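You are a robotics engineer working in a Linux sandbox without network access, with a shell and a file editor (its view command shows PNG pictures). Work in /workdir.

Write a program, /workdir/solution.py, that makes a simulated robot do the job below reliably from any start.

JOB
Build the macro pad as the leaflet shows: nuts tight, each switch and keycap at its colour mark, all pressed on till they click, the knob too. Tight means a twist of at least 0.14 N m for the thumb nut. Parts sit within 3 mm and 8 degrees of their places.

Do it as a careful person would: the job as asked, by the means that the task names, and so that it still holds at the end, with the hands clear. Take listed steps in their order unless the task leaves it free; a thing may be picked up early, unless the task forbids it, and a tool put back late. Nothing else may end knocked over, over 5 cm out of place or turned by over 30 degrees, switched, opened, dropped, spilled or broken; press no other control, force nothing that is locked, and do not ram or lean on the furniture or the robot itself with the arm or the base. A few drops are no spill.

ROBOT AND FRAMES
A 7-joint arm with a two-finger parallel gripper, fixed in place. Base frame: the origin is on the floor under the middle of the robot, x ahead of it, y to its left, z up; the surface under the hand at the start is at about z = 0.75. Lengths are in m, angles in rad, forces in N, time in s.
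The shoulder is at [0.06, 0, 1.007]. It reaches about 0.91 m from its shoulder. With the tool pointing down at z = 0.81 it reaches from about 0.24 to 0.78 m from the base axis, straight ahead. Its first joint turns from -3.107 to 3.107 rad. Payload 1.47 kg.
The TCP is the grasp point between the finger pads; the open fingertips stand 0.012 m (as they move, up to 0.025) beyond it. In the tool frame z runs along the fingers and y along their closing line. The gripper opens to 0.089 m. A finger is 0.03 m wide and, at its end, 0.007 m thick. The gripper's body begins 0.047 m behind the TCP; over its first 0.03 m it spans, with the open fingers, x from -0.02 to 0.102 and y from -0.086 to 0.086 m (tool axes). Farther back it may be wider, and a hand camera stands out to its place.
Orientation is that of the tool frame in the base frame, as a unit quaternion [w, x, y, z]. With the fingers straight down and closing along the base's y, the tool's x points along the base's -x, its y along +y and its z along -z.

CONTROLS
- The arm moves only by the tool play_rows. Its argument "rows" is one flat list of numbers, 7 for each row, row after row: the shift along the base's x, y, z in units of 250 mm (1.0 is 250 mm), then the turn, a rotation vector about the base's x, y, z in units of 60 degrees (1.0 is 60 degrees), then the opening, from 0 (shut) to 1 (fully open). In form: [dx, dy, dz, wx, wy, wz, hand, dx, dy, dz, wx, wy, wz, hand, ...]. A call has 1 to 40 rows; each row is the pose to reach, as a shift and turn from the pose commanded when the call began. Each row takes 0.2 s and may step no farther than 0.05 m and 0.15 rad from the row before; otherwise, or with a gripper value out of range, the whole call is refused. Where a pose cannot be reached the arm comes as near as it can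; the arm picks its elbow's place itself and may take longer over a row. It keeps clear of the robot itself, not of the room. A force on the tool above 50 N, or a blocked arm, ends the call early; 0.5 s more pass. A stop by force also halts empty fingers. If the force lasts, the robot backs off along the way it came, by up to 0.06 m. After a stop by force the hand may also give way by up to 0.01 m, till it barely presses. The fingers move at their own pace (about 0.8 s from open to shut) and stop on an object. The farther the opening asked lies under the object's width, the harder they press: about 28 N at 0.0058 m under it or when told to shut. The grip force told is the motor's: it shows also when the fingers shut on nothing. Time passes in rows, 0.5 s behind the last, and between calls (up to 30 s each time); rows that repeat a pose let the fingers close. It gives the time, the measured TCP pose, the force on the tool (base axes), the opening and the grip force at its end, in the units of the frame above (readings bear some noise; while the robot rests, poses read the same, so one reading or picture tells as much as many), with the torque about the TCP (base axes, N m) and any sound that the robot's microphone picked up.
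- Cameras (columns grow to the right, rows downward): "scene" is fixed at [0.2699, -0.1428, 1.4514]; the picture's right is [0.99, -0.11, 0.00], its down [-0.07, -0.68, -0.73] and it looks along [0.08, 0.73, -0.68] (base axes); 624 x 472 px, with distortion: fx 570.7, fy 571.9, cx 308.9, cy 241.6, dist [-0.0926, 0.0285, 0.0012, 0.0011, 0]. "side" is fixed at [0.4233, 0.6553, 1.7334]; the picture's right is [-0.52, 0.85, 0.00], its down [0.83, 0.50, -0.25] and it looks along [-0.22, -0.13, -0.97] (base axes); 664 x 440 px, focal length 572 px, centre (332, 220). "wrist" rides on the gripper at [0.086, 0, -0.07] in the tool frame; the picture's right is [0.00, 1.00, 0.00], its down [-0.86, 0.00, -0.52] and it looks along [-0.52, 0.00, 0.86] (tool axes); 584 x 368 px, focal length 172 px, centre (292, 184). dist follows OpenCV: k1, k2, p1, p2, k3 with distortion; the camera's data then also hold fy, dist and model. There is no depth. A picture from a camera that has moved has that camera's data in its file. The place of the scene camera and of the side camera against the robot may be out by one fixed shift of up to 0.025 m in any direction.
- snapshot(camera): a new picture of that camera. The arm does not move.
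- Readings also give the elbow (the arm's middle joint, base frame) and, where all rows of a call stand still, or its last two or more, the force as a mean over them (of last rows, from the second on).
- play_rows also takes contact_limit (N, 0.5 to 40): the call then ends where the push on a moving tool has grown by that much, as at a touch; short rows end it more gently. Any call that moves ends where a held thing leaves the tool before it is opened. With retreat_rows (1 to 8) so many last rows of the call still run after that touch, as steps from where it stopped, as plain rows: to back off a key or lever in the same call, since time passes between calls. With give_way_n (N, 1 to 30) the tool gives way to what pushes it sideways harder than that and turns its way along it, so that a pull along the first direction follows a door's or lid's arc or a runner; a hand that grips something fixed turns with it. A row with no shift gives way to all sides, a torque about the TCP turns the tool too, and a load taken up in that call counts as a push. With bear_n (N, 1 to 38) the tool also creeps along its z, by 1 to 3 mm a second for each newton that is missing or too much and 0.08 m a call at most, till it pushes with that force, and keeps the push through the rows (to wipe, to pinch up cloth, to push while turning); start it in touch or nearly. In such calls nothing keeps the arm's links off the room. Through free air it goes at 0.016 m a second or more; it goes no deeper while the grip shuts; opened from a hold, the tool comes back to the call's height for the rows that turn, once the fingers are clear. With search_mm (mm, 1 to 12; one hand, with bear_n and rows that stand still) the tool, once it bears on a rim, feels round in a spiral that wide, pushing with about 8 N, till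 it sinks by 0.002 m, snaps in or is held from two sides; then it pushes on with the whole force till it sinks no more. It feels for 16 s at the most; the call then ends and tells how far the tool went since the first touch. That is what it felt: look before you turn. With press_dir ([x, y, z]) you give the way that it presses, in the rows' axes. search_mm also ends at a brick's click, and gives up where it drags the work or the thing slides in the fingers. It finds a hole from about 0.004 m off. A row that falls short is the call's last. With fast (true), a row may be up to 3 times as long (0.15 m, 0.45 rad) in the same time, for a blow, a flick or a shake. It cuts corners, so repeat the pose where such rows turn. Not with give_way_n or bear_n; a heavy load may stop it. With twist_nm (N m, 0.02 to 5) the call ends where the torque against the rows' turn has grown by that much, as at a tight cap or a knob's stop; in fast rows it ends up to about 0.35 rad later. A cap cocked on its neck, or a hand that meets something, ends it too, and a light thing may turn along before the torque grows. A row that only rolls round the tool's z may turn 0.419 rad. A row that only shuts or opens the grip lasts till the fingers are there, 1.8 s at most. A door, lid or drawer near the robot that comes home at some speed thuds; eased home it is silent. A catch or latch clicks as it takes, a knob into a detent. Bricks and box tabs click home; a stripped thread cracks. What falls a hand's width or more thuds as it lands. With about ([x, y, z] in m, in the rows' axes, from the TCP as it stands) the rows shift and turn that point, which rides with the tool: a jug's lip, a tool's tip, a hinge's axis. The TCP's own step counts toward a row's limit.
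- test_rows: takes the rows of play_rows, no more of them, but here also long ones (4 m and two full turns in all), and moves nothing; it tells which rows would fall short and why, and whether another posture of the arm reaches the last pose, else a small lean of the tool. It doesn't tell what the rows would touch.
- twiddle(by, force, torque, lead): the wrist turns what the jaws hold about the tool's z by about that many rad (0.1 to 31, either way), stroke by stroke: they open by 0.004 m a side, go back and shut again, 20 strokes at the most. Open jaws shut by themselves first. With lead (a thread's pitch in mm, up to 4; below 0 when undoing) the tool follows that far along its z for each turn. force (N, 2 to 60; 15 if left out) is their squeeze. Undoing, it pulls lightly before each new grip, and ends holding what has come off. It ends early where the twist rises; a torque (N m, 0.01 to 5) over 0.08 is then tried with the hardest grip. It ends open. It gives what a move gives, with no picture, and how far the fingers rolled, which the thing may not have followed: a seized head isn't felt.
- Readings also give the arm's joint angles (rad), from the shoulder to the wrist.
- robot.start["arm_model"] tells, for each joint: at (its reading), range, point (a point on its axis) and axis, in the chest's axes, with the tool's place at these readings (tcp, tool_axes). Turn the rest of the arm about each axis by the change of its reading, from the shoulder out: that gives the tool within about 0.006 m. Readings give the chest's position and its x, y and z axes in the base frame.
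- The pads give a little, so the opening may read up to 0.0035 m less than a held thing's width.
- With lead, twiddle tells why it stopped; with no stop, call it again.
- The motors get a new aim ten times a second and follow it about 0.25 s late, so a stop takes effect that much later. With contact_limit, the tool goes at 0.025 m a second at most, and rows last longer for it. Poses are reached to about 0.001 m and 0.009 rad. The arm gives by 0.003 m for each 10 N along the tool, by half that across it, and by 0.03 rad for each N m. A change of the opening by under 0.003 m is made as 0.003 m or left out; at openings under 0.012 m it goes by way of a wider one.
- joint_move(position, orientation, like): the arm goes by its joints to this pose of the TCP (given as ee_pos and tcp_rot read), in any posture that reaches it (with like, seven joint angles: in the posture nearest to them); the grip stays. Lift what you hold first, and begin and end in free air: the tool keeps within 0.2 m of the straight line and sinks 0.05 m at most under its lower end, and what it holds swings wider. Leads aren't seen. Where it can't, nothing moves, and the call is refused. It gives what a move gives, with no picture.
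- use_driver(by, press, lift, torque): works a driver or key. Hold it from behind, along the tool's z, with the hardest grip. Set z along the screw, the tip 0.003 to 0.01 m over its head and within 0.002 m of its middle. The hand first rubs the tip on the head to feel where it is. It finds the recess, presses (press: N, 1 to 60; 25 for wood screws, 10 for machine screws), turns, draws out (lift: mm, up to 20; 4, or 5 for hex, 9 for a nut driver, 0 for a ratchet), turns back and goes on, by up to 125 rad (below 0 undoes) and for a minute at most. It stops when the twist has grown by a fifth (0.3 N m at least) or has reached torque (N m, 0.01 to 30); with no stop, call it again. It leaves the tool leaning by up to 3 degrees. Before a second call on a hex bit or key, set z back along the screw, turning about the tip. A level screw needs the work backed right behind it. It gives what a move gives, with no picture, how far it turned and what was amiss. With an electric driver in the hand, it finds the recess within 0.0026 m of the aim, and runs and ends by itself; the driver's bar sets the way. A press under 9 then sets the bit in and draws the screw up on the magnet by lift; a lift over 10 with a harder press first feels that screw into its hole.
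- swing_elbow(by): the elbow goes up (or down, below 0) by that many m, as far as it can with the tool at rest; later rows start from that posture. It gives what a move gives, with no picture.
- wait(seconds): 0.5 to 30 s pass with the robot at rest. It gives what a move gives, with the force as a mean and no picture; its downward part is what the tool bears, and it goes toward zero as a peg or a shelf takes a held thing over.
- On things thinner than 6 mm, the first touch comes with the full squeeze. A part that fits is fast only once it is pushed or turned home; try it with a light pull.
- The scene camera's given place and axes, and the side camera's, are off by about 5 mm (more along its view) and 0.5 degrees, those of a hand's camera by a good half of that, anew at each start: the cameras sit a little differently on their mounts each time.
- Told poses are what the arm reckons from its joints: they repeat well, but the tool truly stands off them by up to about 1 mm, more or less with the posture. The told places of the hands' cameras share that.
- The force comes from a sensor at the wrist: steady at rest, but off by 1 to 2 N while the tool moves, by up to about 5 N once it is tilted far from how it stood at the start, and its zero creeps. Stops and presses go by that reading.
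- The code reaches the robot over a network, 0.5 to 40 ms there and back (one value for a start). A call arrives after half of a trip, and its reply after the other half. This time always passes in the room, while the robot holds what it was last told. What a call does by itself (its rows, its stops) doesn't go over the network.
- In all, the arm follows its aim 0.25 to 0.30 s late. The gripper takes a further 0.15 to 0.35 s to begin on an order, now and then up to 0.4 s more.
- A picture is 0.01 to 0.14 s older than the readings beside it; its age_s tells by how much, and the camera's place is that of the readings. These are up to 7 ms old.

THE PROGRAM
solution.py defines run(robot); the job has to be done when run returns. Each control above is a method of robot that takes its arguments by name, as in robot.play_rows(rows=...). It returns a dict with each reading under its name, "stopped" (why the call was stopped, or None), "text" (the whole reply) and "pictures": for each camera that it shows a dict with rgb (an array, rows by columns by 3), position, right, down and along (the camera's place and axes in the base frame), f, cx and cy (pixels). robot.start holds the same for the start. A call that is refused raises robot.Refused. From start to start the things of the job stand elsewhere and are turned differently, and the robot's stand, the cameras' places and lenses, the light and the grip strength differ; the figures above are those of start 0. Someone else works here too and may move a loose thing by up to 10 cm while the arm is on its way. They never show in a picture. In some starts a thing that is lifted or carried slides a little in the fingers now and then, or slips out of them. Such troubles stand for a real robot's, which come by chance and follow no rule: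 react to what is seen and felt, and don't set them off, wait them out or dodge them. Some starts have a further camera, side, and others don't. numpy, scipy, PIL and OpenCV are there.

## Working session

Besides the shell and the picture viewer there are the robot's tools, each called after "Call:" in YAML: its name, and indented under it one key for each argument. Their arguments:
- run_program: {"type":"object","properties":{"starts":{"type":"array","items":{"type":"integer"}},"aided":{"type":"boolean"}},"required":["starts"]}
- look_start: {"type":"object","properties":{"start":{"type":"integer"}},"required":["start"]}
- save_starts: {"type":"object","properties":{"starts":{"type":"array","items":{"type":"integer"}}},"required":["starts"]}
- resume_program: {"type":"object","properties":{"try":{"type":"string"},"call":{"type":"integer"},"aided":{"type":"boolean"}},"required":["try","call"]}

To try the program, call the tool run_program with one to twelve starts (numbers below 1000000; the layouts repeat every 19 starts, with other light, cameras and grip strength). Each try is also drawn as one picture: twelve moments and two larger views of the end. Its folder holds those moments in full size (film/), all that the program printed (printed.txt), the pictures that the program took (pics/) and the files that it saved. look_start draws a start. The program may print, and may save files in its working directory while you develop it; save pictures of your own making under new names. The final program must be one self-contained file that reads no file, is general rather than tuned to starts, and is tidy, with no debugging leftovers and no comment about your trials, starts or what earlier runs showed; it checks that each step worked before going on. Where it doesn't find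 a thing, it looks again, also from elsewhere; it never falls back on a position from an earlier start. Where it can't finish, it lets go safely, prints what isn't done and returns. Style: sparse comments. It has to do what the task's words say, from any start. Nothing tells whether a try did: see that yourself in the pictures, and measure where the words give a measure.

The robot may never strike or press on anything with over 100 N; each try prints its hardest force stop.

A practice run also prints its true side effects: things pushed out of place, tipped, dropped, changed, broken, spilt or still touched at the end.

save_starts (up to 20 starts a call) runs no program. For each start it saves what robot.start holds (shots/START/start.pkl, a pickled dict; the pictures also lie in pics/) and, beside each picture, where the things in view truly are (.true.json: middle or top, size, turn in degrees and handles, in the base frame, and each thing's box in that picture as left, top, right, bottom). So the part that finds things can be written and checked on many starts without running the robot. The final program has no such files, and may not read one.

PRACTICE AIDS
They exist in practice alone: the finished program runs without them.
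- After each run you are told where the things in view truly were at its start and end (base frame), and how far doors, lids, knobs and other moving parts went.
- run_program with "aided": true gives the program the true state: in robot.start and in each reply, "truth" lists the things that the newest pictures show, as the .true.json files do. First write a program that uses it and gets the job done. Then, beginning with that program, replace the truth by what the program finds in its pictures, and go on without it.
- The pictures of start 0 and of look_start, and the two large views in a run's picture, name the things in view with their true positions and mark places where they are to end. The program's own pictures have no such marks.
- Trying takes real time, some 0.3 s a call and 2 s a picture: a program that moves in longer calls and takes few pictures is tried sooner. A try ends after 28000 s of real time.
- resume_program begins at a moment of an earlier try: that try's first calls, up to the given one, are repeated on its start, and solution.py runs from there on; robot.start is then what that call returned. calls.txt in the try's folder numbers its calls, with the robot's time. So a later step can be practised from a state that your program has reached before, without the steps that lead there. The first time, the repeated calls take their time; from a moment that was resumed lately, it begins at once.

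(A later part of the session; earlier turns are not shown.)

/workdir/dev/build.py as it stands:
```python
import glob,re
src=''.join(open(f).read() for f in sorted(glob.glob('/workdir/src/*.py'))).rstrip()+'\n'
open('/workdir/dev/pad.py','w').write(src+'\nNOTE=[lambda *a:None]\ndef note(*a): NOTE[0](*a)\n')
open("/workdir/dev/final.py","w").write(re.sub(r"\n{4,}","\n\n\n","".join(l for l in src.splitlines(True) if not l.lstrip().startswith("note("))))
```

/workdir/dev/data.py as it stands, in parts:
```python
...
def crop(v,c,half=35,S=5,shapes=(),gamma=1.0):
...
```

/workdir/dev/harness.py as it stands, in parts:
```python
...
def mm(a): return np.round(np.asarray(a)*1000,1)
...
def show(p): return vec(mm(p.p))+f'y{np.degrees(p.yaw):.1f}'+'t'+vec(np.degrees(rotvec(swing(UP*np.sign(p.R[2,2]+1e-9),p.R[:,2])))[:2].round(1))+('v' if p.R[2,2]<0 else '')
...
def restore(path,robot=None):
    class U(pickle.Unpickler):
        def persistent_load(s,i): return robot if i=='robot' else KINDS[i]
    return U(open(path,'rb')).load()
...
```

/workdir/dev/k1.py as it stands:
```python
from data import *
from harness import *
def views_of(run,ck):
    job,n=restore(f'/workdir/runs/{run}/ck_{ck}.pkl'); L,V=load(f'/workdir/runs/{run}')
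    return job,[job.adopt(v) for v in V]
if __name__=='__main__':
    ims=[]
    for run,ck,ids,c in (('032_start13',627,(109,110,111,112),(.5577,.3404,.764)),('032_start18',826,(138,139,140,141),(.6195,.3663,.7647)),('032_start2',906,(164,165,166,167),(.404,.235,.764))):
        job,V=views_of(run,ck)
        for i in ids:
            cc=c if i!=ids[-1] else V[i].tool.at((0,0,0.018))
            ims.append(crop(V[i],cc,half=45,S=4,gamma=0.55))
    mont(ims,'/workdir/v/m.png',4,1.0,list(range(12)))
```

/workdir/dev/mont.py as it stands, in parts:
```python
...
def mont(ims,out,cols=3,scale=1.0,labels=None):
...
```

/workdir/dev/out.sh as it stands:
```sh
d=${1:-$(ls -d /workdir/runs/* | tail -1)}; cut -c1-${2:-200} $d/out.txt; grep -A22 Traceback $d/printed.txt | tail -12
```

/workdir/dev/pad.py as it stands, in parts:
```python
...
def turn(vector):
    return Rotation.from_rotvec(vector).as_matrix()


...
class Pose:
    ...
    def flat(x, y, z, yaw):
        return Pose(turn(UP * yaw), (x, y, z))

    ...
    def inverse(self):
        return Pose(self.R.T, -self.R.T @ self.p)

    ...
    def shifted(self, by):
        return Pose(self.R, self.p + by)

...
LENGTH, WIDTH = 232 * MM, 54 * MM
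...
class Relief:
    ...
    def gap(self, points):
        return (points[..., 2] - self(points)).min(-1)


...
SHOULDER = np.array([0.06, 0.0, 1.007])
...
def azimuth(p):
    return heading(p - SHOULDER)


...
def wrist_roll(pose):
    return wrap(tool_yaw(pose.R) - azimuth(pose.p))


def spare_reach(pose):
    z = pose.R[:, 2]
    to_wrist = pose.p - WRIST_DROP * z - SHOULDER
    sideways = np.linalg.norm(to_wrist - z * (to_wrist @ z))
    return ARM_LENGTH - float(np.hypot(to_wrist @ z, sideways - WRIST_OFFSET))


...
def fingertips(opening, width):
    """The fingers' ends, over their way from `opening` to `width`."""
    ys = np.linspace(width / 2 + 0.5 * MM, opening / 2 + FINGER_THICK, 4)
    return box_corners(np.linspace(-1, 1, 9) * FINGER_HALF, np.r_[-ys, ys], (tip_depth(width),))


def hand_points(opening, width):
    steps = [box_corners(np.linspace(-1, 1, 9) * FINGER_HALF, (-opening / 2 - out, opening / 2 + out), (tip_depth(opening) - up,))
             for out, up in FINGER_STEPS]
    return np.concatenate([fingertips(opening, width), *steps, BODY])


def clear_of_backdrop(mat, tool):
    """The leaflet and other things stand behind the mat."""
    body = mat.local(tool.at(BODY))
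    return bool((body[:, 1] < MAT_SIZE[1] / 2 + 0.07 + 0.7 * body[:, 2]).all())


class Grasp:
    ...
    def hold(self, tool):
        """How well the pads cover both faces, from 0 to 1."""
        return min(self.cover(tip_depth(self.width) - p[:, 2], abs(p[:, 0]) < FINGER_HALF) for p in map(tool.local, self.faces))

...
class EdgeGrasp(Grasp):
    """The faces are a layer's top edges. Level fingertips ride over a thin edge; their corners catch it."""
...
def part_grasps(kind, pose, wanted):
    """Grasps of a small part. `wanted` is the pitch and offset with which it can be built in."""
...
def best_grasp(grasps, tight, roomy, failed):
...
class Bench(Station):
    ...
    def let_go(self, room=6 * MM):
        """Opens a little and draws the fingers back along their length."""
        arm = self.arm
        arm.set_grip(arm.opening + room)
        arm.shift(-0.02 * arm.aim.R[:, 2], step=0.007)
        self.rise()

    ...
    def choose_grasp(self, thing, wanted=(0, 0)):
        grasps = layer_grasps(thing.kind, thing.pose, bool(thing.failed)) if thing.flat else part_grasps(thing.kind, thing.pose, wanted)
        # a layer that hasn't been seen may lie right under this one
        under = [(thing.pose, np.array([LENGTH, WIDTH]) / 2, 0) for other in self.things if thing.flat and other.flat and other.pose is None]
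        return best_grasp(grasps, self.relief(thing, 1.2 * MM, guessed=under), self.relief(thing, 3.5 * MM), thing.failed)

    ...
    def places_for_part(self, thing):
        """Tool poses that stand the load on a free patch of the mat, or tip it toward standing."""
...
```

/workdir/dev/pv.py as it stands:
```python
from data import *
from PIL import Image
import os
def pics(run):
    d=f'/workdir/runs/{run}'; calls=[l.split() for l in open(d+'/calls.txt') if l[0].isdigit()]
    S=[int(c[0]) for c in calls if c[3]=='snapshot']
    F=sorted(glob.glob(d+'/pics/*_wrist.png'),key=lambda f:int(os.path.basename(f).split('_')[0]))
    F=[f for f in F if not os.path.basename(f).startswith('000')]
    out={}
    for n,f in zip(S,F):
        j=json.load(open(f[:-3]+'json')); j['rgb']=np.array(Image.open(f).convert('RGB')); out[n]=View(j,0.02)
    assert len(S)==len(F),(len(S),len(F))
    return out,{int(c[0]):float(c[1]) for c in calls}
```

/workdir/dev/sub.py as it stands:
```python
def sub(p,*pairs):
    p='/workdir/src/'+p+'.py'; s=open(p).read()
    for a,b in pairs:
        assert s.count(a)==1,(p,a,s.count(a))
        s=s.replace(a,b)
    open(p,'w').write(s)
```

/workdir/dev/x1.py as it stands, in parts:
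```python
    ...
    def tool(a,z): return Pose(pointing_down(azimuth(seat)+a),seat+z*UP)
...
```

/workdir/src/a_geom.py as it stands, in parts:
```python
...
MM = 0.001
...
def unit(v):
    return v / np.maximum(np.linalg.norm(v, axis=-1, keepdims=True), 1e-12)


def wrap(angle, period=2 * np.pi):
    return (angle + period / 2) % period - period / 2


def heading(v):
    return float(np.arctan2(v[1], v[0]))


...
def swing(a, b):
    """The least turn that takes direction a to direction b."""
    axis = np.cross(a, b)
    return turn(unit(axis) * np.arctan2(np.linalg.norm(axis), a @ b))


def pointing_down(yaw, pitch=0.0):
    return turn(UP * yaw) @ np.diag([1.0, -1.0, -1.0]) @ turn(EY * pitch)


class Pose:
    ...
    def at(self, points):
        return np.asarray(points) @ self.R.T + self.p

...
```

```bash
cd /workdir; bash dev/out.sh runs/074_start400 170 | head -120
```

```text
3/2 mat [444 476 756]y-45.0t[0 0]
30/14 mat [427.7 499 755.4]y-45.0t[0 0] 0.79 [1.8 -1.5 2.8]y0.1t[0 0.2]
30/14 circuit board 0.83 [531 516.7 773.4]y-44.9t[0.8 -0.8]
30/14 spacer 0.88 [531.1 516.7 771.2]y-44.9t[0.6 -0.7]
30/14 switch plate 0.56 [209.9 674.8 761.5]y133.9t[9.6 -10.1]
30/14 base 1 [530.4 516.5 755.4]y-45.0t[0 0]
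30/14 missing []
-- switch plate call 30
34/16 confirm switch plate 0.70 [209.7 674.9 761.5]y133.9t[9.3 -10.1]
34/16 grasp True 1.44 0.35 54.0m 60.0m [-7.3 0 26.8]y180.0t[0 16]v
38/17 hover 0.65 [0.1 0.8 0.2]y-0.1t[0 0]
39/17 touched [0.2 0.3 -1.8]mm 1.4m
41/17 gripped 45.4m [-1.4 0.4 1.2] -1.3m
42/17 missed -1.3m
-- switch plate call 43
48/19 confirm switch plate 0.74 [213.3 677.8 761.5]y132.8t[9.1 -10.2]
48/19 grasp True 2.86 0.35 54.0m 60.0m [-27.3 -0 27.6]y0.0t[0 -24]v
51/20 hover 0.66 [0.2 0.6 0.1]y-0.1t[0 0]
52/20 touched [-0.1 -0.1 -1.4]mm 1.3m
54/20 gripped 45.4m [-0.7 -0.5 1.4] -1.1m
55/20 missed -1.1m
-- switch plate call 56
61/22 confirm switch plate 0.70 [214.8 679.5 761.5]y135.5t[9.8 -9.9]
61/22 grasp True 3.64 0.35 54.0m 60.0m [-52.7 0 26.7]y0.0t[0 -16]v
64/23 hover 0.69 [0.3 0.5 0.1]y-0.2t[0 0.1]
65/23 touched [0.2 -0.1 -1.5]mm 1.4m
67/23 gripped 45.4m [-0.4 -0.2 1.3] -1.2m
68/23 missed -1.2m
-- switch plate call 69
74/25 confirm switch plate 0.72 [215.6 679.9 761.7]y138.8t[10.2 -9.3]
74/25 grasp True 2.64 0.35 54.0m 64.0m [52.3 0 25.5]y-180.0t[-0 16]v
77/26 hover 0.65 [-0.1 1.2 0.3]y-0.0t[0 0]
78/26 touched [-0.1 0.7 -2.5]mm 3.3m
  #80 play_rows [0.1719, 0.7095, 0.7878] F [-0.2, 0.6, 0.0] o 0.0454 stopped in row 1: the held thing left the tool; the commanded pose is now the measured one
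80/26 gripped 45.4m [-0.2 0.6 0] -0.8m
81/26 missed -0.8m
-- switch plate call 82
87/28 confirm switch plate 0.70 [211.6 676.1 761.7]y121.1t[6.8 -11.8]
87/28 grasp True 4.48 0.35 54.0m 60.0m [27.3 0 28.3]y-0.0t[-0 -32]v
90/29 hover 0.64 [0.3 0.6 0.1]y-0.2t[0 0]
91/29 touched [-0.1 0.4 -1.5]mm 1.3m
93/29 gripped 45.7m [-3 -1.2 1.2] -1.2m
94/29 missed -1.2m
-- switch plate call 95
100/31 confirm switch plate 0.69 [210.4 674.5 761.4]y114.2t[5.3 -12.2]
100/31 grasp True 3.64 0.35 54.0m 64.0m [-52.7 0 26.8]y0.0t[-0 -16]v
103/32 hover 0.66 [0.5 0.5 0.1]y-0.1t[0 0]
104/32 touched [0.8 0 -2.3]mm 2.2m
  #106 play_rows [0.2264, 0.6246, 0.7901] F [0.3, 0.2, 2.5] o 0.0443 stopped in row 1: the held thing left the tool; the commanded pose is now the measured one
106/32 gripped 44.3m [0.3 0.2 2.5] -1.2m
107/32 missed -1.2m
-- switch plate call 108
113/34 confirm switch plate 0.69 [210.4 674.6 761.6]y114.5t[5.6 -12.5]
113/34 grasp True 3.04 0.35 54.0m 60.0m [22.3 0 26.9]y0.0t[-0 -16]v
116/35 hover 0.60 [1.1 0.5 0.1]y-0.1t[0 0]
117/35 touched [-0.3 0.2 -1.3]mm 1.4m
119/35 gripped 40.3m [-6.4 -6.5 4.3] -1.3m
120/35 missed -1.3m
-- switch plate call 121
126/37 confirm switch plate 0.69 [210.6 674.7 761.7]y114.0t[5.1 -12.1]
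126/37 grasp True 3.46 0.35 54.0m 64.0m [-42.3 0 27.7]y0.0t[-0 -24]v
129/38 hover 0.64 [0.2 0.4 0.1]y-0.1t[0 0]
130/38 touched [0.2 -0.5 -2.5]mm 2.1m
  #132 play_rows [0.2213, 0.6336, 0.7914] F [-0.9, -1.0, 1.1] o 0.0428 stopped in row 1: the held thing left the tool; the commanded pose is now the measured one
132/38 gripped 42.8m [-0.9 -1 1.1] -0.6m
133/38 missed -0.6m
-- switch plate call 134
139/40 confirm switch plate 0.70 [210.4 674.9 761.8]y114.2t[5.3 -12.4]
139/40 grasp True 4.48 0.35 54.0m 64.0m [-62.7 0 28.3]y0.0t[-0 -32]v
142/41 hover 0.67 [-0.7 0.4 0.1]y-0.1t[0 0]
143/41 touched [0.6 -0.3 -2.2]mm 2.0m
145/41 gripped 44.6m [-0.2 -0.4 0.3] -0.6m
146/41 missed -0.6m
-- switch plate call 147
152/43 confirm switch plate 0.71 [211.5 675.1 761.5]y117.8t[6 -11.9]
152/43 grasp True 2.68 0.35 54.0m 64.0m [-17.7 0 28.4]y0.0t[-0 -32]v
155/44 hover 0.64 [-0.2 0.8 0.2]y-0.1t[0 0]
156/44 touched [-0.3 -0 -2.4]mm 2.0m
158/44 gripped 44.6m [-0.2 -0.2 0.2] -0.8m
159/44 missed -0.8m
-- switch plate call 160
165/46 confirm switch plate 0.69 [213.3 676.2 761.4]y124.5t[7.5 -11.3]
165/46 grasp False 12.62 0.35 30.2m 40.2m [-5 -0.8 30.2]y-90.0t[-24 -0]v
168/47 hover 0.63 [0.7 -0 -0]y-0.0t[0 0]
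169/47 touched [-0.1 0.3 -1.5]mm 0.9m
171/47 gripped 21.6m [-1.9 2.1 2.8] -0.7m
172/47 missed -0.7m
-- switch plate call 173
178/49 confirm switch plate 0.72 [213.5 676.3 761.7]y124.5t[7.5 -11.3]
178/49 grasp True 4.06 0.35 54.0m 60.0m [32.6 0 27.8]y0.0t[-0 -24]v
181/50 hover 0.61 [0.9 0.7 0.2]y-0.2t[0 0.1]
183/50 gripped 45.7m [-2.5 -4.6 4.8] -1.6m
184/50 missed -1.6m
STUCK the switch plate won't go on
CK 185
```

```bash
cd /workdir; grep -n "class Relief" -A42 src/*.py | cut -d- -f3- | cut -c1-170; cat > dev/t2.py <<'E'
import sys; sys.path.insert(0,'/workdir/dev')
from k1 import *
job,V=views_of('074_start400',43)
t=job.things[2]; t.failed=[]
print(show(t.pose), job.mat.p)
g=job.choose_grasp(t); print(show(g.tool),g.opening,g.hold(g.tool))
pts=g.tool.at(fingertips(g.opening,g.width)); print(mm(pts[np.argsort(pts[:,2])[:6]]))
print(mm(t.pose.at(t.kind.hull))[:,2].min())
ims=[crop(V[i],(0.21,0.674,0.763),half=130,S=2,gamma=0.6) for i in (14,15,16,17,18,19)]
mont(ims,'/workdir/v/m.png',3,1.0,list(range(12)))
E
python3 dev/t2.py
```

```text
src/e_parts.py:105:class Relief:
    """The heights of the known things on the desk, each grown sideways by `margin`."""

    CORNER, SIZE = np.array([-0.7, -0.3]), np.array([1400, 700])

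    def __init__(self, mat, things=(), margin=0.0):
        self.mat = mat
        self.z = np.full(self.SIZE[::-1], mat.p[2] - MAT_SIZE[2])
        for top, half, rounding in [(mat, np.array(MAT_SIZE[:2]) / 2, 0), *things]:
            cells = self.cells(top.at(box_corners(*np.outer(half + rounding + margin + MM, (-1, 1)), (0,))))
            (x0, y0), (x1, y1) = cells.min(0), cells.max(0) + 1
            gx, gy = np.meshgrid(np.arange(x0, x1) * MM + self.CORNER[0], np.arange(y0, y1) * MM + self.CORNER[1])
            d = mat.at(np.dstack([gx, gy, 0 * gx])) - top.p
            d[..., 2] = -d[..., :2] @ top.R[:2, 2] / top.R[2, 2]
            out = abs(d @ top.R[:, :2]) - half
            inside = np.linalg.norm(np.maximum(out, 0), axis=2) + np.minimum(out.max(2), 0) <= rounding + margin
            patch = self.z[y0:y1, x0:x1]
            patch[inside] = np.maximum(patch, top.p[2] + d[..., 2])[inside]

    def cells(self, points):
        return np.clip(np.round((self.mat.local(points)[..., :2] - self.CORNER) / MM).astype(int), 0, self.SIZE - 1)

    def __call__(self, points):
        cells = self.cells(points)
        return self.z[cells[..., 1], cells[..., 0]]

    def even(self, point):
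        return np.ptp(self(point + box_corners(*[np.linspace(-15, 15, 7) * MM] * 2, (0,)))) < MM

    def gap(self, points):
        return (points[..., 2] - self(points)).min(-1)


# ---------------------------------------------------------------- finding them

def nearest_views(views, point, count):
    def merit(view):
        seen = lookup(view.free, view.project(point + 0.012 * np.array([EX, EY, -EX, -EY])))
        return float(seen.mean()) / np.linalg.norm(view.camera.p - point)

    return [view for view in sorted(views, key=merit, reverse=True)[:count] if merit(view) > 0]


[209.1 674.4 763.1]y133.8t[9.3 -10.1] [0.43 0.5  0.76]
[240.9 632 789.5]y137.7t[20.7 1.4]v 0.06000000000000027 0.35
[[225.3 604.7 755.7]
 [227.6 606.9 756.5]
 [222.5 607.2 756.7]
 [229.9 609.1 757.2]
 [224.8 609.4 757.5]
 [219.8 609.7 757.7]]
756.1
```

View /workdir/v/m.png

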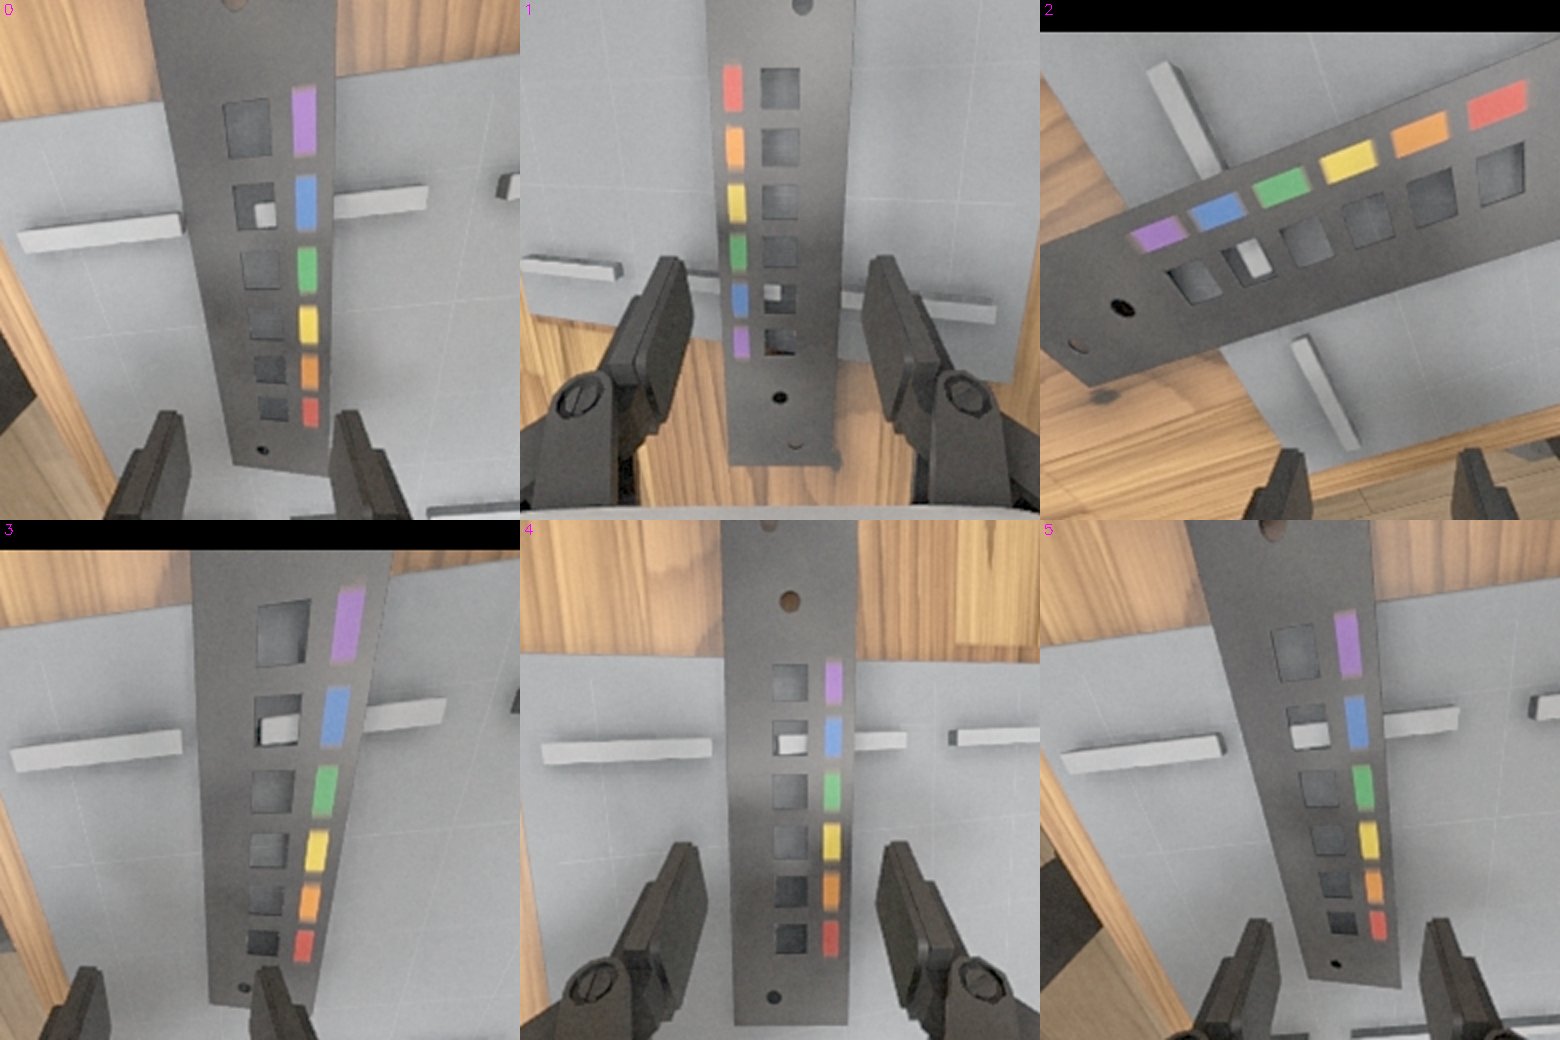

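View /workdir/runs/072_start402/film.png

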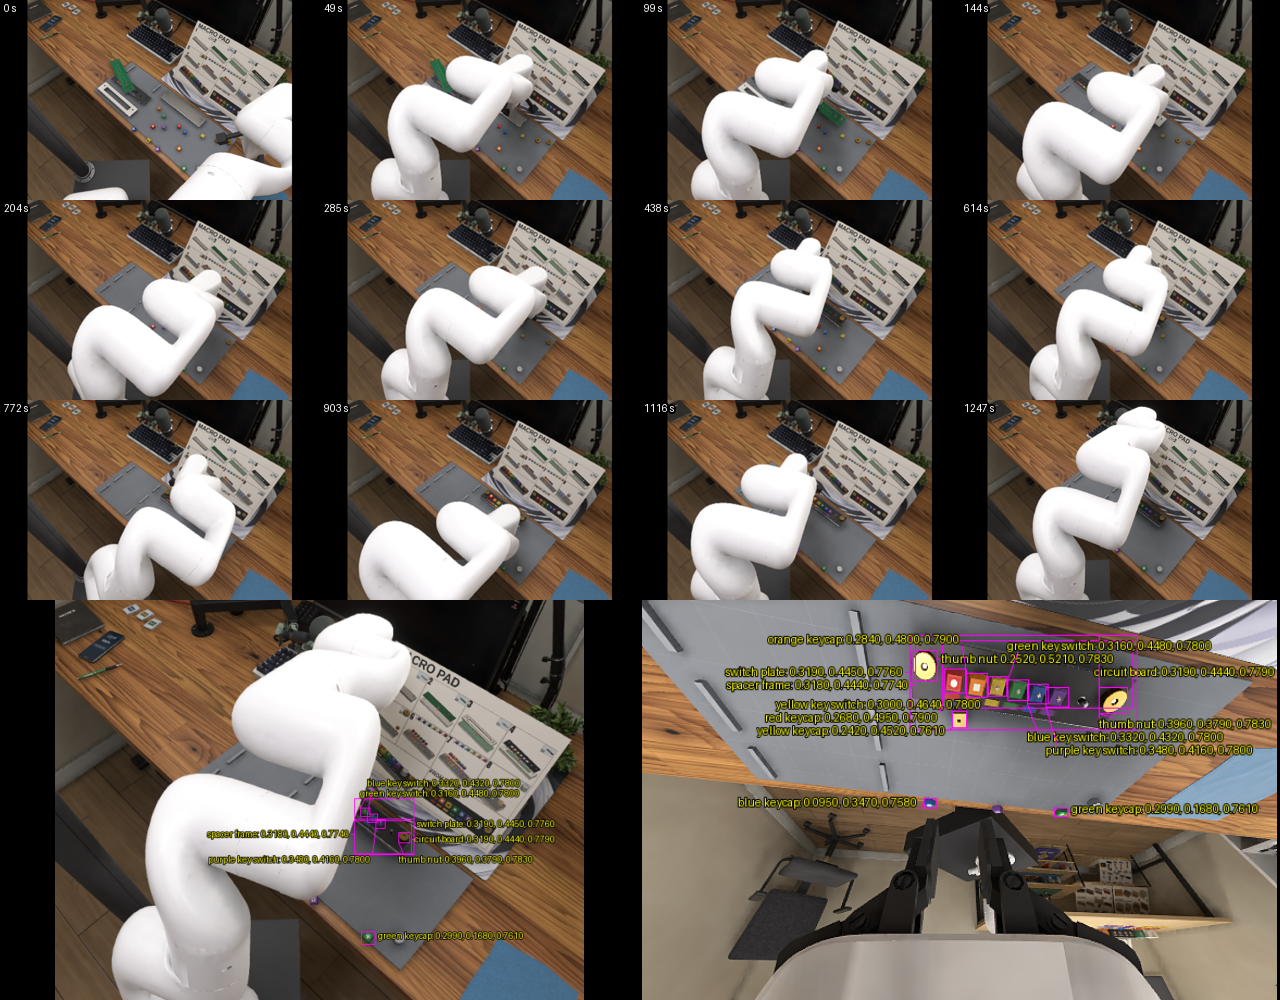

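```bash
cd /workdir; bash dev/out.sh runs/073_start402 170 | grep -v "  #" | awk '/-- yellow keycap/{f=1} f' | head -90; cat dev/mont.py
```

```text
-- yellow keycap call 674 807s
679/108 confirm yellow keycap 0.76 [162.4 290.8 755.9]y-45.6t[26.5 -26.1]
679/108 grasp False 8.09 0.27 17.6m 27.6m [-0.3 14.9 19.6]y90.0t[-37.3 -0.7]v
682/109 hover 0.75 [-0.2 -1.2 0.9]y-0.1t[0 -0.1]
683/109 touched [0.3 -0.2 -0.3]mm 0.5m
685/109 gripped 18.0m [1 -0.4 1.2] -0.4m
688/110 in hand 0.62 [0.2 0 0.2]y0.0t[0 -0]
688/110 set down [198.1 324.2 787.3]y66.9t[-13.2 5.6]v
-- yellow keycap call 694 826s
698/112 confirm yellow keycap 0.84 [199.2 321.7 758.4]y66.4t[0 0]
698/112 grasp True 0.15 0.58 17.5m 27.5m [0 5 20.6]y-90.0t[0 0]v
701/113 hover 0.84 [-0.1 0 0]y0.2t[0 0]
702/113 touched [0.3 0.3 -0.8]mm 1.0m
704/113 gripped 18.0m [0.8 0.3 1.3] -0.9m
706/113 twisted [0.1 -0.3 1.1 2.6 0.4 0.7 1.3]
709/113 untwisted [1.1 -0.4 0 2.5 0 1 1.6]
713/114 pad 0.81 0.62 [-0.1 -0.2 0]y-0.1t[0 0]
713/114 in hand 0.79 [-1.4 -0.1 -1.2]y-0.0t[0 -0]
719/114 search -0.1m [0.3 -0.7 -6.2]mm True stopped in row 10: it sank and bears again, or is held from two sides;
727/114 press 16 [-1.6 -5.7 16.5] False -0.2m
727/114 BUILT yellow keycap
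-- green keycap call 727 860s
732/116 confirm green keycap 0.72 [299.3 166.3 757]y46.0t[0 0]
732/116 grasp True 0.15 0.58 17.5m 27.5m [0 5 20.6]y-90.0t[0 0]v
735/117 hover 0.65 [-0.4 -0.5 0]y-0.2t[0 0]
736/117 touched [-0.2 0.3 -0.8]mm 1.0m
738/117 gripped 18.5m [0.9 -0.2 0.6] 0.3m
744/118 pad 0.83 0.73 [0 0.3 0]y0.1t[0 0]
744/118 in hand 0.62 [-1.2 0.1 -1.1]y0.0t[-0 0]
750/118 search 0.2m [0.6 -0.4 -5.9]mm True stopped in row 9: it sank and bears again, or is held from two sides; 
756/118 press 16 [-2.1 -5.2 16] False 0.3m
756/118 BUILT green keycap
-- blue keycap call 756 883s
761/120 confirm blue keycap 0.80 [96.6 345.2 754.5]y-9.2t[11.1 -11.6]
761/120 no grasp
761/120 nudge [71 359.6 773.5]y45.0t[0 0]v [17 -17 0]mm
761/120 twisted [0.7 -0.4 1 2.7 0.6 0.7 0.6]
764/120 untwisted [1.5 -0.5 0 2.6 0 1 1]
-- blue keycap call 768 891s
773/122 confirm blue keycap 0.84 [109 334.1 752.8]y64.4t[0 0]
773/122 no grasp
773/122 nudge [84.1 347.6 776.3]y45.0t[0 0]v [17 -17 0]mm
-- blue keycap call 777 898s
782/124 confirm blue keycap 0.81 [113.3 328 751.1]y61.5t[0 0]
782/124 no grasp
782/124 nudge [126.7 304 776.3]y45.0t[0 0]v [-17 17 0]mm
-- blue keycap call 786 905s
791/126 confirm blue keycap 0.78 [105.9 339.3 753.1]y46.8t[0 0]
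791/126 grasp False 8.24 0.45 17.5m 27.5m [-8 0 20.6]y0.0t[0 0]v
794/127 hover 0.69 [0.1 0.1 0]y0.3t[0 0]
795/127 touched [-0.3 0.2 -0.2]mm 1.0m
797/127 gripped 18.0m [0.6 0.3 0.5] -0.1m
800/128 in hand 0.71 [0.2 0.2 0.2]y0.0t[0 -0]
800/128 set down [144.3 360.5 781.1]y76.8t[-0.1 0]v
-- blue keycap call 806 919s
810/130 confirm blue keycap 0.81 [146.5 367.6 758.8]y77.5t[0 0]
810/130 grasp True 0.15 0.58 17.5m 27.5m [0 5 20.6]y-90.0t[0 0]v
813/131 hover 0.80 [0.1 0.4 0]y-0.5t[0 0]
814/131 touched [0.4 0.2 -0.4]mm 1.0m
816/131 gripped 18.0m [1.1 0.1 0.8] 0.1m
821/132 pad 0.84 0.46 [0.8 -0.4 0]y-0.0t[0 0]
821/132 in hand 0.70 [-1.3 -0.2 -1.1]y0.0t[-0 -0]
827/132 search -0.2m [0.4 -0.4 -6.3]mm True stopped in row 9: it sank and bears again, or is held from two sides; 
833/132 press 16 [-2.9 -4.6 15.5] False -0.2m
833/132 BUILT blue keycap
-- purple keycap call 833 942s
838/134 confirm purple keycap 0.74 [197.1 249.3 755.8]y-3.5t[14.2 -14.5]
838/134 no grasp
838/134 nudge [211.5 223.6 774.1]y45.0t[0 0]v [-17 17 0]mm
-- purple keycap call 842 950s
847/136 confirm purple keycap 0.68 [181.6 261.5 751]y17.5t[0 0]
847/136 no grasp
847/136 nudge [195.6 236.1 776.3]y45.0t[0 0]v [-17 17 0]mm
-- purple keycap call 851 956s
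856/138 confirm purple keycap 0.65 [172.1 268.3 751.3]y26.4t[0 0]
856/138 no grasp
856/138 nudge [185.7 244.3 776.3]y45.0t[0 0]v [-17 17 0]mm
-- purple keycap call 860 962s
865/140 confirm purple keycap 0.66 [162.8 277.7 752.6]y38.4t[0 0]
865/140 grasp False 8.24 0.45 17.5m 27.5m [-8 -0 20.6]y0.0t[0 0]v
868/141 hover 0.57 [0.1 0.1 0]y0.1t[0 0]
869/141 touched [-0.1 0 -0.5]mm 1.0m
871/141 gripped 18.0m [0.8 0 0.5] 0.2m
874/142 in hand 0.73 [-0.1 0 -0]y0.0t[0 0]
874/142 set down [192.8 311.6 781.1]y66.9t[-0.2 0.1]v
-- purple keycap call 880 976s
884/144 confirm purple keycap 0.77 [196.4 318 757.6]y67.5t[0 0]
884/144 grasp True 0.15 0.58 17.5m 27.5m [0 5 20.6]y-90.0t[0 0]v
887/145 hover 0.73 [-0.1 0 0]y0.1t[0 0]
888/145 touched [-0.4 0.4 -0.6]mm 1.0m
import sys,pickle,numpy as np,cv2
def pics(path):
    L=pickle.load(open(path,'rb'))
    return [list(r['pictures'].values())[0] for r in L]
def mont(ims,out,cols=3,scale=1.0,labels=None):
    ims=[cv2.resize(np.ascontiguousarray(i),None,fx=scale,fy=scale,interpolation=cv2.INTER_CUBIC) for i in ims]
    h=max(i.shape[0] for i in ims); w=max(i.shape[1] for i in ims)
    rows=(len(ims)+cols-1)//cols
    M=np.zeros((rows*h,cols*w,3),np.uint8)
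    for k,i in enumerate(ims):
        if i.ndim==2: i=np.dstack([i]*3)
        i=i.copy()
        if labels: cv2.putText(i,str(labels[k]),(3,14),0,0.5,(255,0,255),1)
        M[(k//cols)*h:(k//cols)*h+i.shape[0],(k%cols)*w:(k%cols)*w+i.shape[1]]=i
    cv2.imwrite(out,M[...,::-1])
if __name__=='__main__':
    P=pics(sys.argv[1]); ids=eval(sys.argv[2]); cols=int(sys.argv[3]); sc=float(sys.argv[4])
    crop=eval(sys.argv[5]) if len(sys.argv)>5 else (0,0,9999,9999)
    mont([P[i]['rgb'][crop[1]:crop[3],crop[0]:crop[2]] for i in ids],'/workdir/v/m.png',cols,sc,list(ids))
```

```bash
cd /workdir; cat > dev/t3.py <<'E'
import sys; sys.path.insert(0,'/workdir/dev')
from pv import *
from harness import show
V,T=pics('072_start402')
ks=[k for k in V if k>600]
for k in ks: print(k,T[k],show(V[k].tool))
ims=[V[k].raw.astype(np.uint8)[20:368,92:492] for k in ks[-36:]]
mont(ims,'/workdir/v/m.png',6,0.75,ks[-36:])
E
python3 dev/t3.py
```

```text
607 956.6 [202 247.5 828.2]y118.5t[0 0.1]v
609 960.1 [142.5 273.5 828.2]y15.3t[-0 -0]v
612 966.7 [205.6 319.6 806.6]y156.7t[0 0.1]v
620 977.2 [300.2 388.9 827.7]y115.9t[0.3 0]v
622 980.7 [214.2 431.1 827.6]y12.8t[-0.1 0.1]v
624 982.6 [187.9 452.2 828.6]y16.8t[-0.1 0.1]v
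626 986.2 [277.4 417.5 828.5]y120.2t[0.1 -0]v
629 991.6 [244.3 457.4 808.6]y45.9t[-12.4 12]v
635 999.2 [238.2 451.9 832.6]y45.9t[-12.4 11.9]v
641 1009.7 [197.1 421.1 828.4]y16.7t[0.2 0.2]v
643 1013.2 [248.6 401 828.6]y119.9t[-0.2 -0.2]v
646 1018.6 [244.4 457 808.3]y47.1t[-12.5 11.7]v
652 1025.9 [239.3 451.9 831.5]y47.1t[-12.5 11.7]v
658 1036.3 [189.4 436.4 828.3]y16.9t[-0 -0]v
660 1039.8 [265.3 406.7 828.2]y119.9t[0.1 0.2]v
663 1045.0 [245.2 457.3 808.5]y48.1t[-12.9 11.6]v
669 1052.0 [238.5 450.8 832.2]y48.1t[-12.8 11.6]v
675 1062.3 [186 403.8 828.4]y16.8t[-0.1 0.2]v
677 1065.8 [246.2 379.8 828.2]y119.9t[-0.2 0.2]v
680 1071.0 [245.1 455.8 808.8]y48.1t[-12.7 11.3]v
686 1078.7 [240.2 450.5 832.6]y48.2t[-12.7 11.3]v
692 1089.2 [189 452.1 828.4]y16.8t[0.1 -0.1]v
694 1092.7 [277.3 416.5 828.6]y119.6t[0.1 0.1]v
697 1097.9 [245.2 455.4 808.3]y49.3t[-13 11.2]v
703 1105.3 [240.3 451.5 832.2]y49.3t[-13 11.2]v
709 1115.7 [199.4 420.2 828.6]y16.3t[-0 -0.3]v
711 1119.2 [250.1 399.5 828.4]y119.9t[0.1 -0]v
714 1124.5 [245.6 456.2 808.5]y49.6t[-13.1 11.1]v
720 1131.6 [239.9 450.5 831.4]y49.6t[-13.1 11]v
726 1141.8 [190.6 435.2 827.4]y16.8t[0 0.3]v
728 1145.4 [265.9 405.5 828.6]y119.9t[0.2 -0]v
731 1150.5 [245.1 455.7 808.2]y50.8t[-13.4 10.9]v
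737 1157.8 [239.7 448.6 832.8]y50.8t[-13.4 10.9]v
743 1168.1 [186.3 402.5 828.6]y16.7t[0.1 -0]v
745 1171.7 [247.4 377.8 828.5]y119.6t[-0.1 0]v
748 1176.8 [245.9 455 808.9]y50.7t[-13.2 10.8]v
754 1184.2 [241.2 450.1 831.8]y50.7t[-13.3 10.8]v
760 1194.6 [190.4 450.7 828]y16.4t[-0.2 0.1]v
762 1198.2 [278.4 414.6 828]y119.5t[0 0]v
765 1203.3 [245.2 454.4 808.5]y53.3t[-13.9 10.2]v
771 1210.5 [239.9 448.1 832.1]y53.4t[-13.9 10.2]v
777 1221.1 [200.1 419.2 828.2]y16.4t[-0.1 -0.1]v
779 1224.6 [251.2 398.9 828.2]y119.6t[0.2 0.1]v
782 1229.8 [247.2 456 808.5]y53.5t[-14.1 10.4]v
788 1237.3 [242.1 449.3 832.1]y53.5t[-14 10.3]v
```

View /workdir/v/m.png

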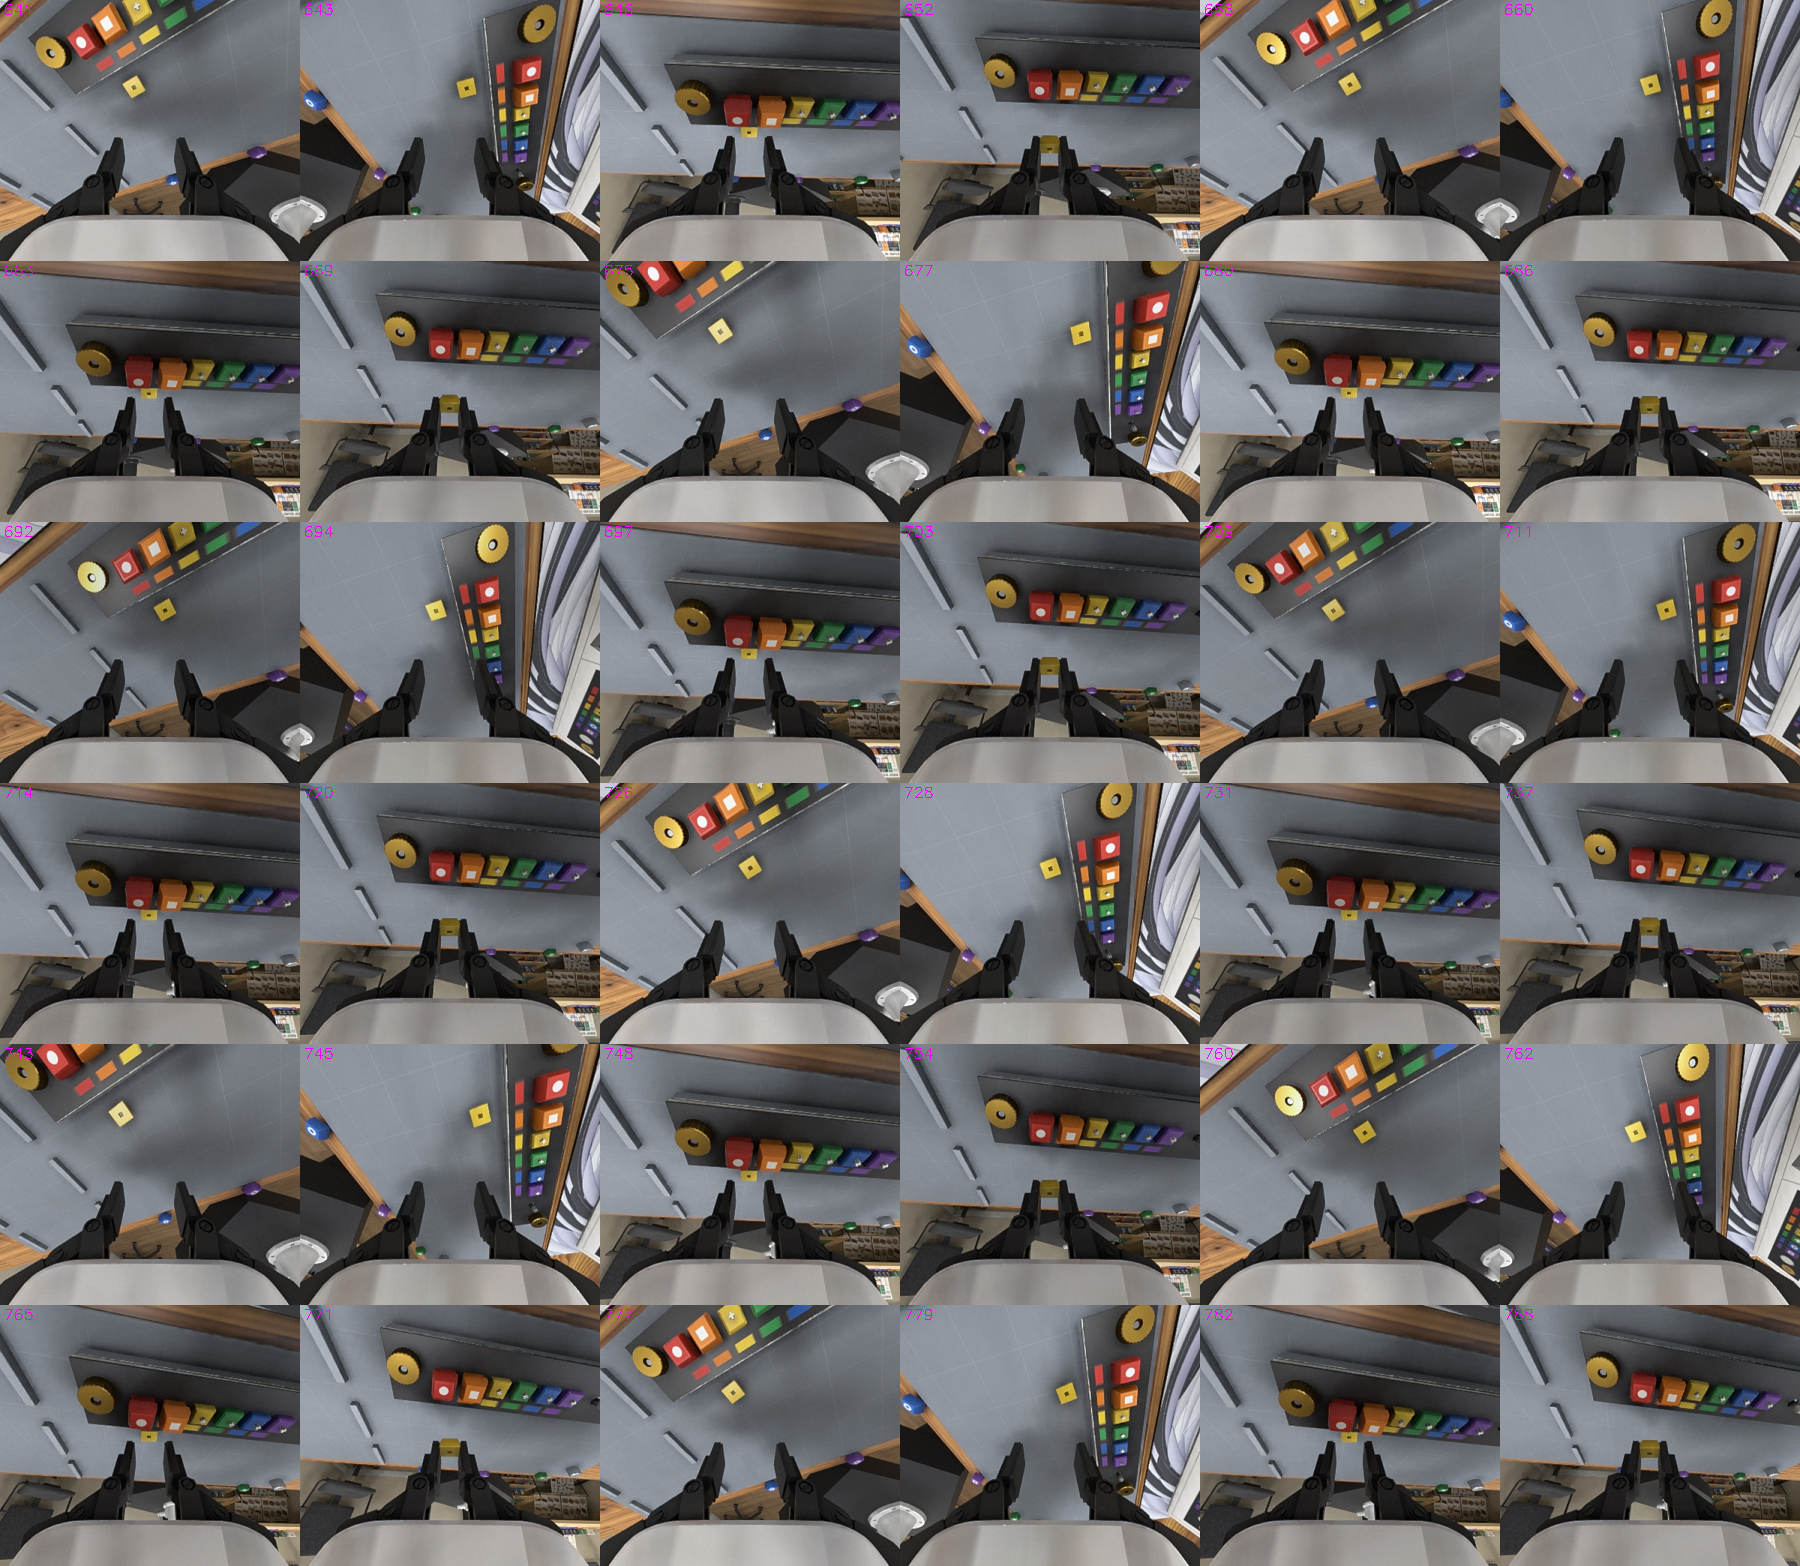

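```bash
cd /workdir; cat > dev/t4.py <<'E'
import sys; sys.path.insert(0,'/workdir/dev')
from k1 import *
from collections import Counter
job,n=restore('/workdir/runs/073_start402/ck_674.pkl')
t=[t for t in job.things if t.kind.name=='yellow keycap'][0]
t.pose=Pose(Pose.flat(0,0,0,np.radians(-126)).R@turn(EX*np.pi),(0.242,0.452,job.mat.p[2]+t.kind.height/2))
g=job.choose_grasp(t,(0,ASIDE)); print(show(g.tool),g.cost, 'mat',show(job.mat),job.parts_area)
job.load,job.held=t,g.tool.inverse()@t.pose; job.arm.aim=g.tool.shifted(0.04*UP); op=0.018
relief,points=job.relief(t,2*MM),job.held.at(t.kind.hull)
hand=np.r_[hand_points(op+6*MM,op),WRIST]; C=Counter()
for c,tool in sorted(job.places_for_part(t),key=lambda p:p[0]):
    gaps=relief.gap(tool.at(points)),relief.gap(tool.at(hand)); tool=tool.shifted(-min(gaps)*UP)
    k=(gaps[0]<gaps[1]+8*MM,spare_reach(tool)>SPARE,spare_reach(tool)<0.37+0.13*tool.R[2,2]**2,abs(wrist_roll(tool))<MAX_ROLL,clear_of_backdrop(job.mat,tool))
    C[k]+=1
    if C[k]<3: print(k,show(tool),mm(gaps),round(spare_reach(tool),3))
print(C)
E
python3 dev/t4.py | sed 's/np.True_/T/g;s/np.False_/F/g'
```

```text
[241.4 451.2 784.1]y54.0t[-13.9 10.1]v 9.74 mat [215.5 426.5 754.9]y-45.0t[0 0] (np.float64(-0.007844552997197888), 0.2945)
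(F, True, T, T, True) [222.6 417.1 780.2]y68.7t[58.7 -22.9]v [ -8.4 -22.2] 0.383
(F, True, T, T, True) [216 424 780.2]y69.8t[59.1 -21.8]v [ -8.4 -22.2] 0.38
(F, True, F, T, True) [229 396.2 780.2]y66.9t[58 -24.7]v [ -8.4 -22.2] 0.399
(F, True, F, T, True) [208.9 402.8 780.2]y69.7t[59.1 -21.9]v [ -8.4 -22.2] 0.401
Counter({(F, True, T, T, True): 2193, (F, True, F, T, True): 1167})
```

```bash
cd /workdir; cat dev/sub.py; cp -r src dev/src_v2; python3 - <<'E'
import sys; sys.path.insert(0,'dev')
from sub import sub
sub('f_grasp',
('''def layer_grasps(layer, pose, missed):
    """After a miss the fingertips' corners are preferred, as something unseen may lie under the layer."""
''','''def layer_grasps(layer, pose, misses):
    """After a miss the fingertips' corners are preferred. After every second one, the plain grasp and the others take turns."""
'''),
('''4 * (missed and pitch < 0.2) + (yaw == 0)
                    middle = pose.at((x, y, 0))
                    yield EdgeGrasp(pose.R @ pointing_down(yaw, pitch), middle, faces, pose.R[:, 2], 3.5 * MM, 0, abs(x) < 0.05, cost)
''','''4 * (misses > 0 and pitch < 0.2) + (yaw == 0)
                    middle, R = pose.at((x, y, 0)), pose.R @ pointing_down(yaw, pitch)
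                    yield EdgeGrasp(R, middle, faces, pose.R[:, 2], 3.5 * MM, 0, abs(x) < 0.05, cost + 20 * (misses % 4 > 1))
'''))
sub('h_bench',
('''    def choose_grasp(self, thing, wanted=(0, 0)):
        grasps = layer_grasps(thing.kind, thing.pose, bool(thing.failed)) if thing.flat else part_grasps(thing.kind, thing.pose, wanted)
        # a layer that hasn't been seen may lie right under this one
        under = [(thing.pose, np.array([LENGTH, WIDTH]) / 2, 0) for other in self.things if thing.flat and other.flat and other.pose is None]
        return best_grasp(grasps, self.relief(thing, 1.2 * MM, guessed=under), self.relief(thing, 3.5 * MM), thing.failed)
''','''    def hidden_under(self, thing):
        """A layer that hasn't been seen may lie right under this one."""
        return [(thing.pose, np.array([LENGTH, WIDTH + 0.01]) / 2, 0) for other in self.things if thing.flat and other.flat and other.pose is None]

    def choose_grasp(self, thing, wanted=(0, 0)):
        grasps = layer_grasps(thing.kind, thing.pose, len(thing.failed)) if thing.flat else part_grasps(thing.kind, thing.pose, wanted)
        return best_grasp(grasps, self.relief(thing, 1.2 * MM, guessed=self.hidden_under(thing)), self.relief(thing, 3.5 * MM), thing.failed)
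'''),
('''gap = self.relief(thing, -1.5 * MM).gap(tool.at(tips))''','''gap = self.relief(thing, -1.5 * MM, guessed=self.hidden_under(thing)).gap(tool.at(tips))'''),
('''        """Tool poses that stand the load on a free patch of the mat, or tip it toward standing."""
''','''        """Tool poses that stand the load on a free patch of the mat, tip it toward standing, or at least take it there."""
'''),
('''            for roll in np.arange(-3, 4) * 0.6:
                R = pointing_down(azimuth(spot) + roll, np.clip(pitch, -0.25, 1.1) if tips else 0)
                turned = abs(roll) if tips else 5 * abs(wrap(heading(R @ top) - azimuth(spot)))
                cost = np.linalg.norm(spot - self.arm.aim.p) + 0.15 * near + 0.02 * turned + 0.1 * (np.linalg.norm(spot - SHOULDER) > 0.7)
                yield cost, Pose(R, spot - R @ self.held.p)
''','''            cost = np.linalg.norm(spot - self.arm.aim.p) + 0.15 * near + 0.1 * (np.linalg.norm(spot - SHOULDER) > 0.7)
            for roll in np.arange(-3, 4) * 0.6:
                R = pointing_down(azimuth(spot) + roll)
                yield 2 + cost + 0.15 * near + 0.1 * abs(wrap(heading(R @ top) - azimuth(spot))), Pose(R, spot - R @ self.held.p)
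                if tips:
                    R = pointing_down(azimuth(spot) + roll, np.clip(pitch, -0.25, 1.1))
                    yield cost + 0.02 * abs(roll), Pose(R, spot - R @ self.held.p)
'''),
('''        """Tool poses that lay the load level where an upright hand reaches it, on the mat or aslant on other layers."""
''','''        """Tool poses that lay the load where an upright hand reaches it, on the mat or aslant on other layers."""
'''),
('''        now = self.arm.aim @ self.held
''','''        now, closing = self.arm.aim @ self.held, self.held.R[1]
        tool = Pose(swing(closing, unit(closing * (1, 1, 0))), np.zeros(3)) @ self.held.inverse()
'''),
('''yield cost, pose @ self.held.inverse()''','''yield cost, pose @ tool'''),
('''        thing.pose = arm.pose @ self.held
        self.let_go(9 * MM)''','''        thing.pose, thing.failed = arm.pose @ self.held, []
        self.let_go(9 * MM)'''))
E
grep -n "def pointing_down" -A5 src/a_geom.py; python3 dev/build.py; python3 dev/t4.py | sed 's/np.True_/T/g;s/np.False_/F/g'
```

```text
def sub(p,*pairs):
    p='/workdir/src/'+p+'.py'; s=open(p).read()
    for a,b in pairs:
        assert s.count(a)==1,(p,a,s.count(a))
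        s=s.replace(a,b)
    open(p,'w').write(s)
46:def pointing_down(yaw, pitch=0.0):
47-    return turn(UP * yaw) @ np.diag([1.0, -1.0, -1.0]) @ turn(EY * pitch)
48-
49-
50-class Pose:
51-    def __init__(self, R, p):
[241.4 451.2 784.1]y54.0t[-13.9 10.1]v 9.74 mat [215.5 426.5 754.9]y-45.0t[0 0] (np.float64(-0.007844552997197888), 0.2945)
(F, True, T, T, True) [222.6 417.1 780.2]y68.7t[58.7 -22.9]v [ -8.4 -22.2] 0.383
(F, True, T, T, True) [216 424 780.2]y69.8t[59.1 -21.8]v [ -8.4 -22.2] 0.38
(F, True, F, T, True) [229 396.2 780.2]y66.9t[58 -24.7]v [ -8.4 -22.2] 0.399
(F, True, F, T, True) [208.9 402.8 780.2]y69.7t[59.1 -21.9]v [ -8.4 -22.2] 0.401
(T, True, T, T, True) [228.3 431.6 784.5]y68.7t[0 0]v [-7.2 -2.9] 0.26
(T, True, T, T, True) [221.4 438.7 784.5]y69.8t[0 0]v [-7.2 -2.9] 0.256
Counter({(T, True, T, T, True): 3127, (F, True, T, T, True): 2426, (F, True, F, T, True): 1167})
```

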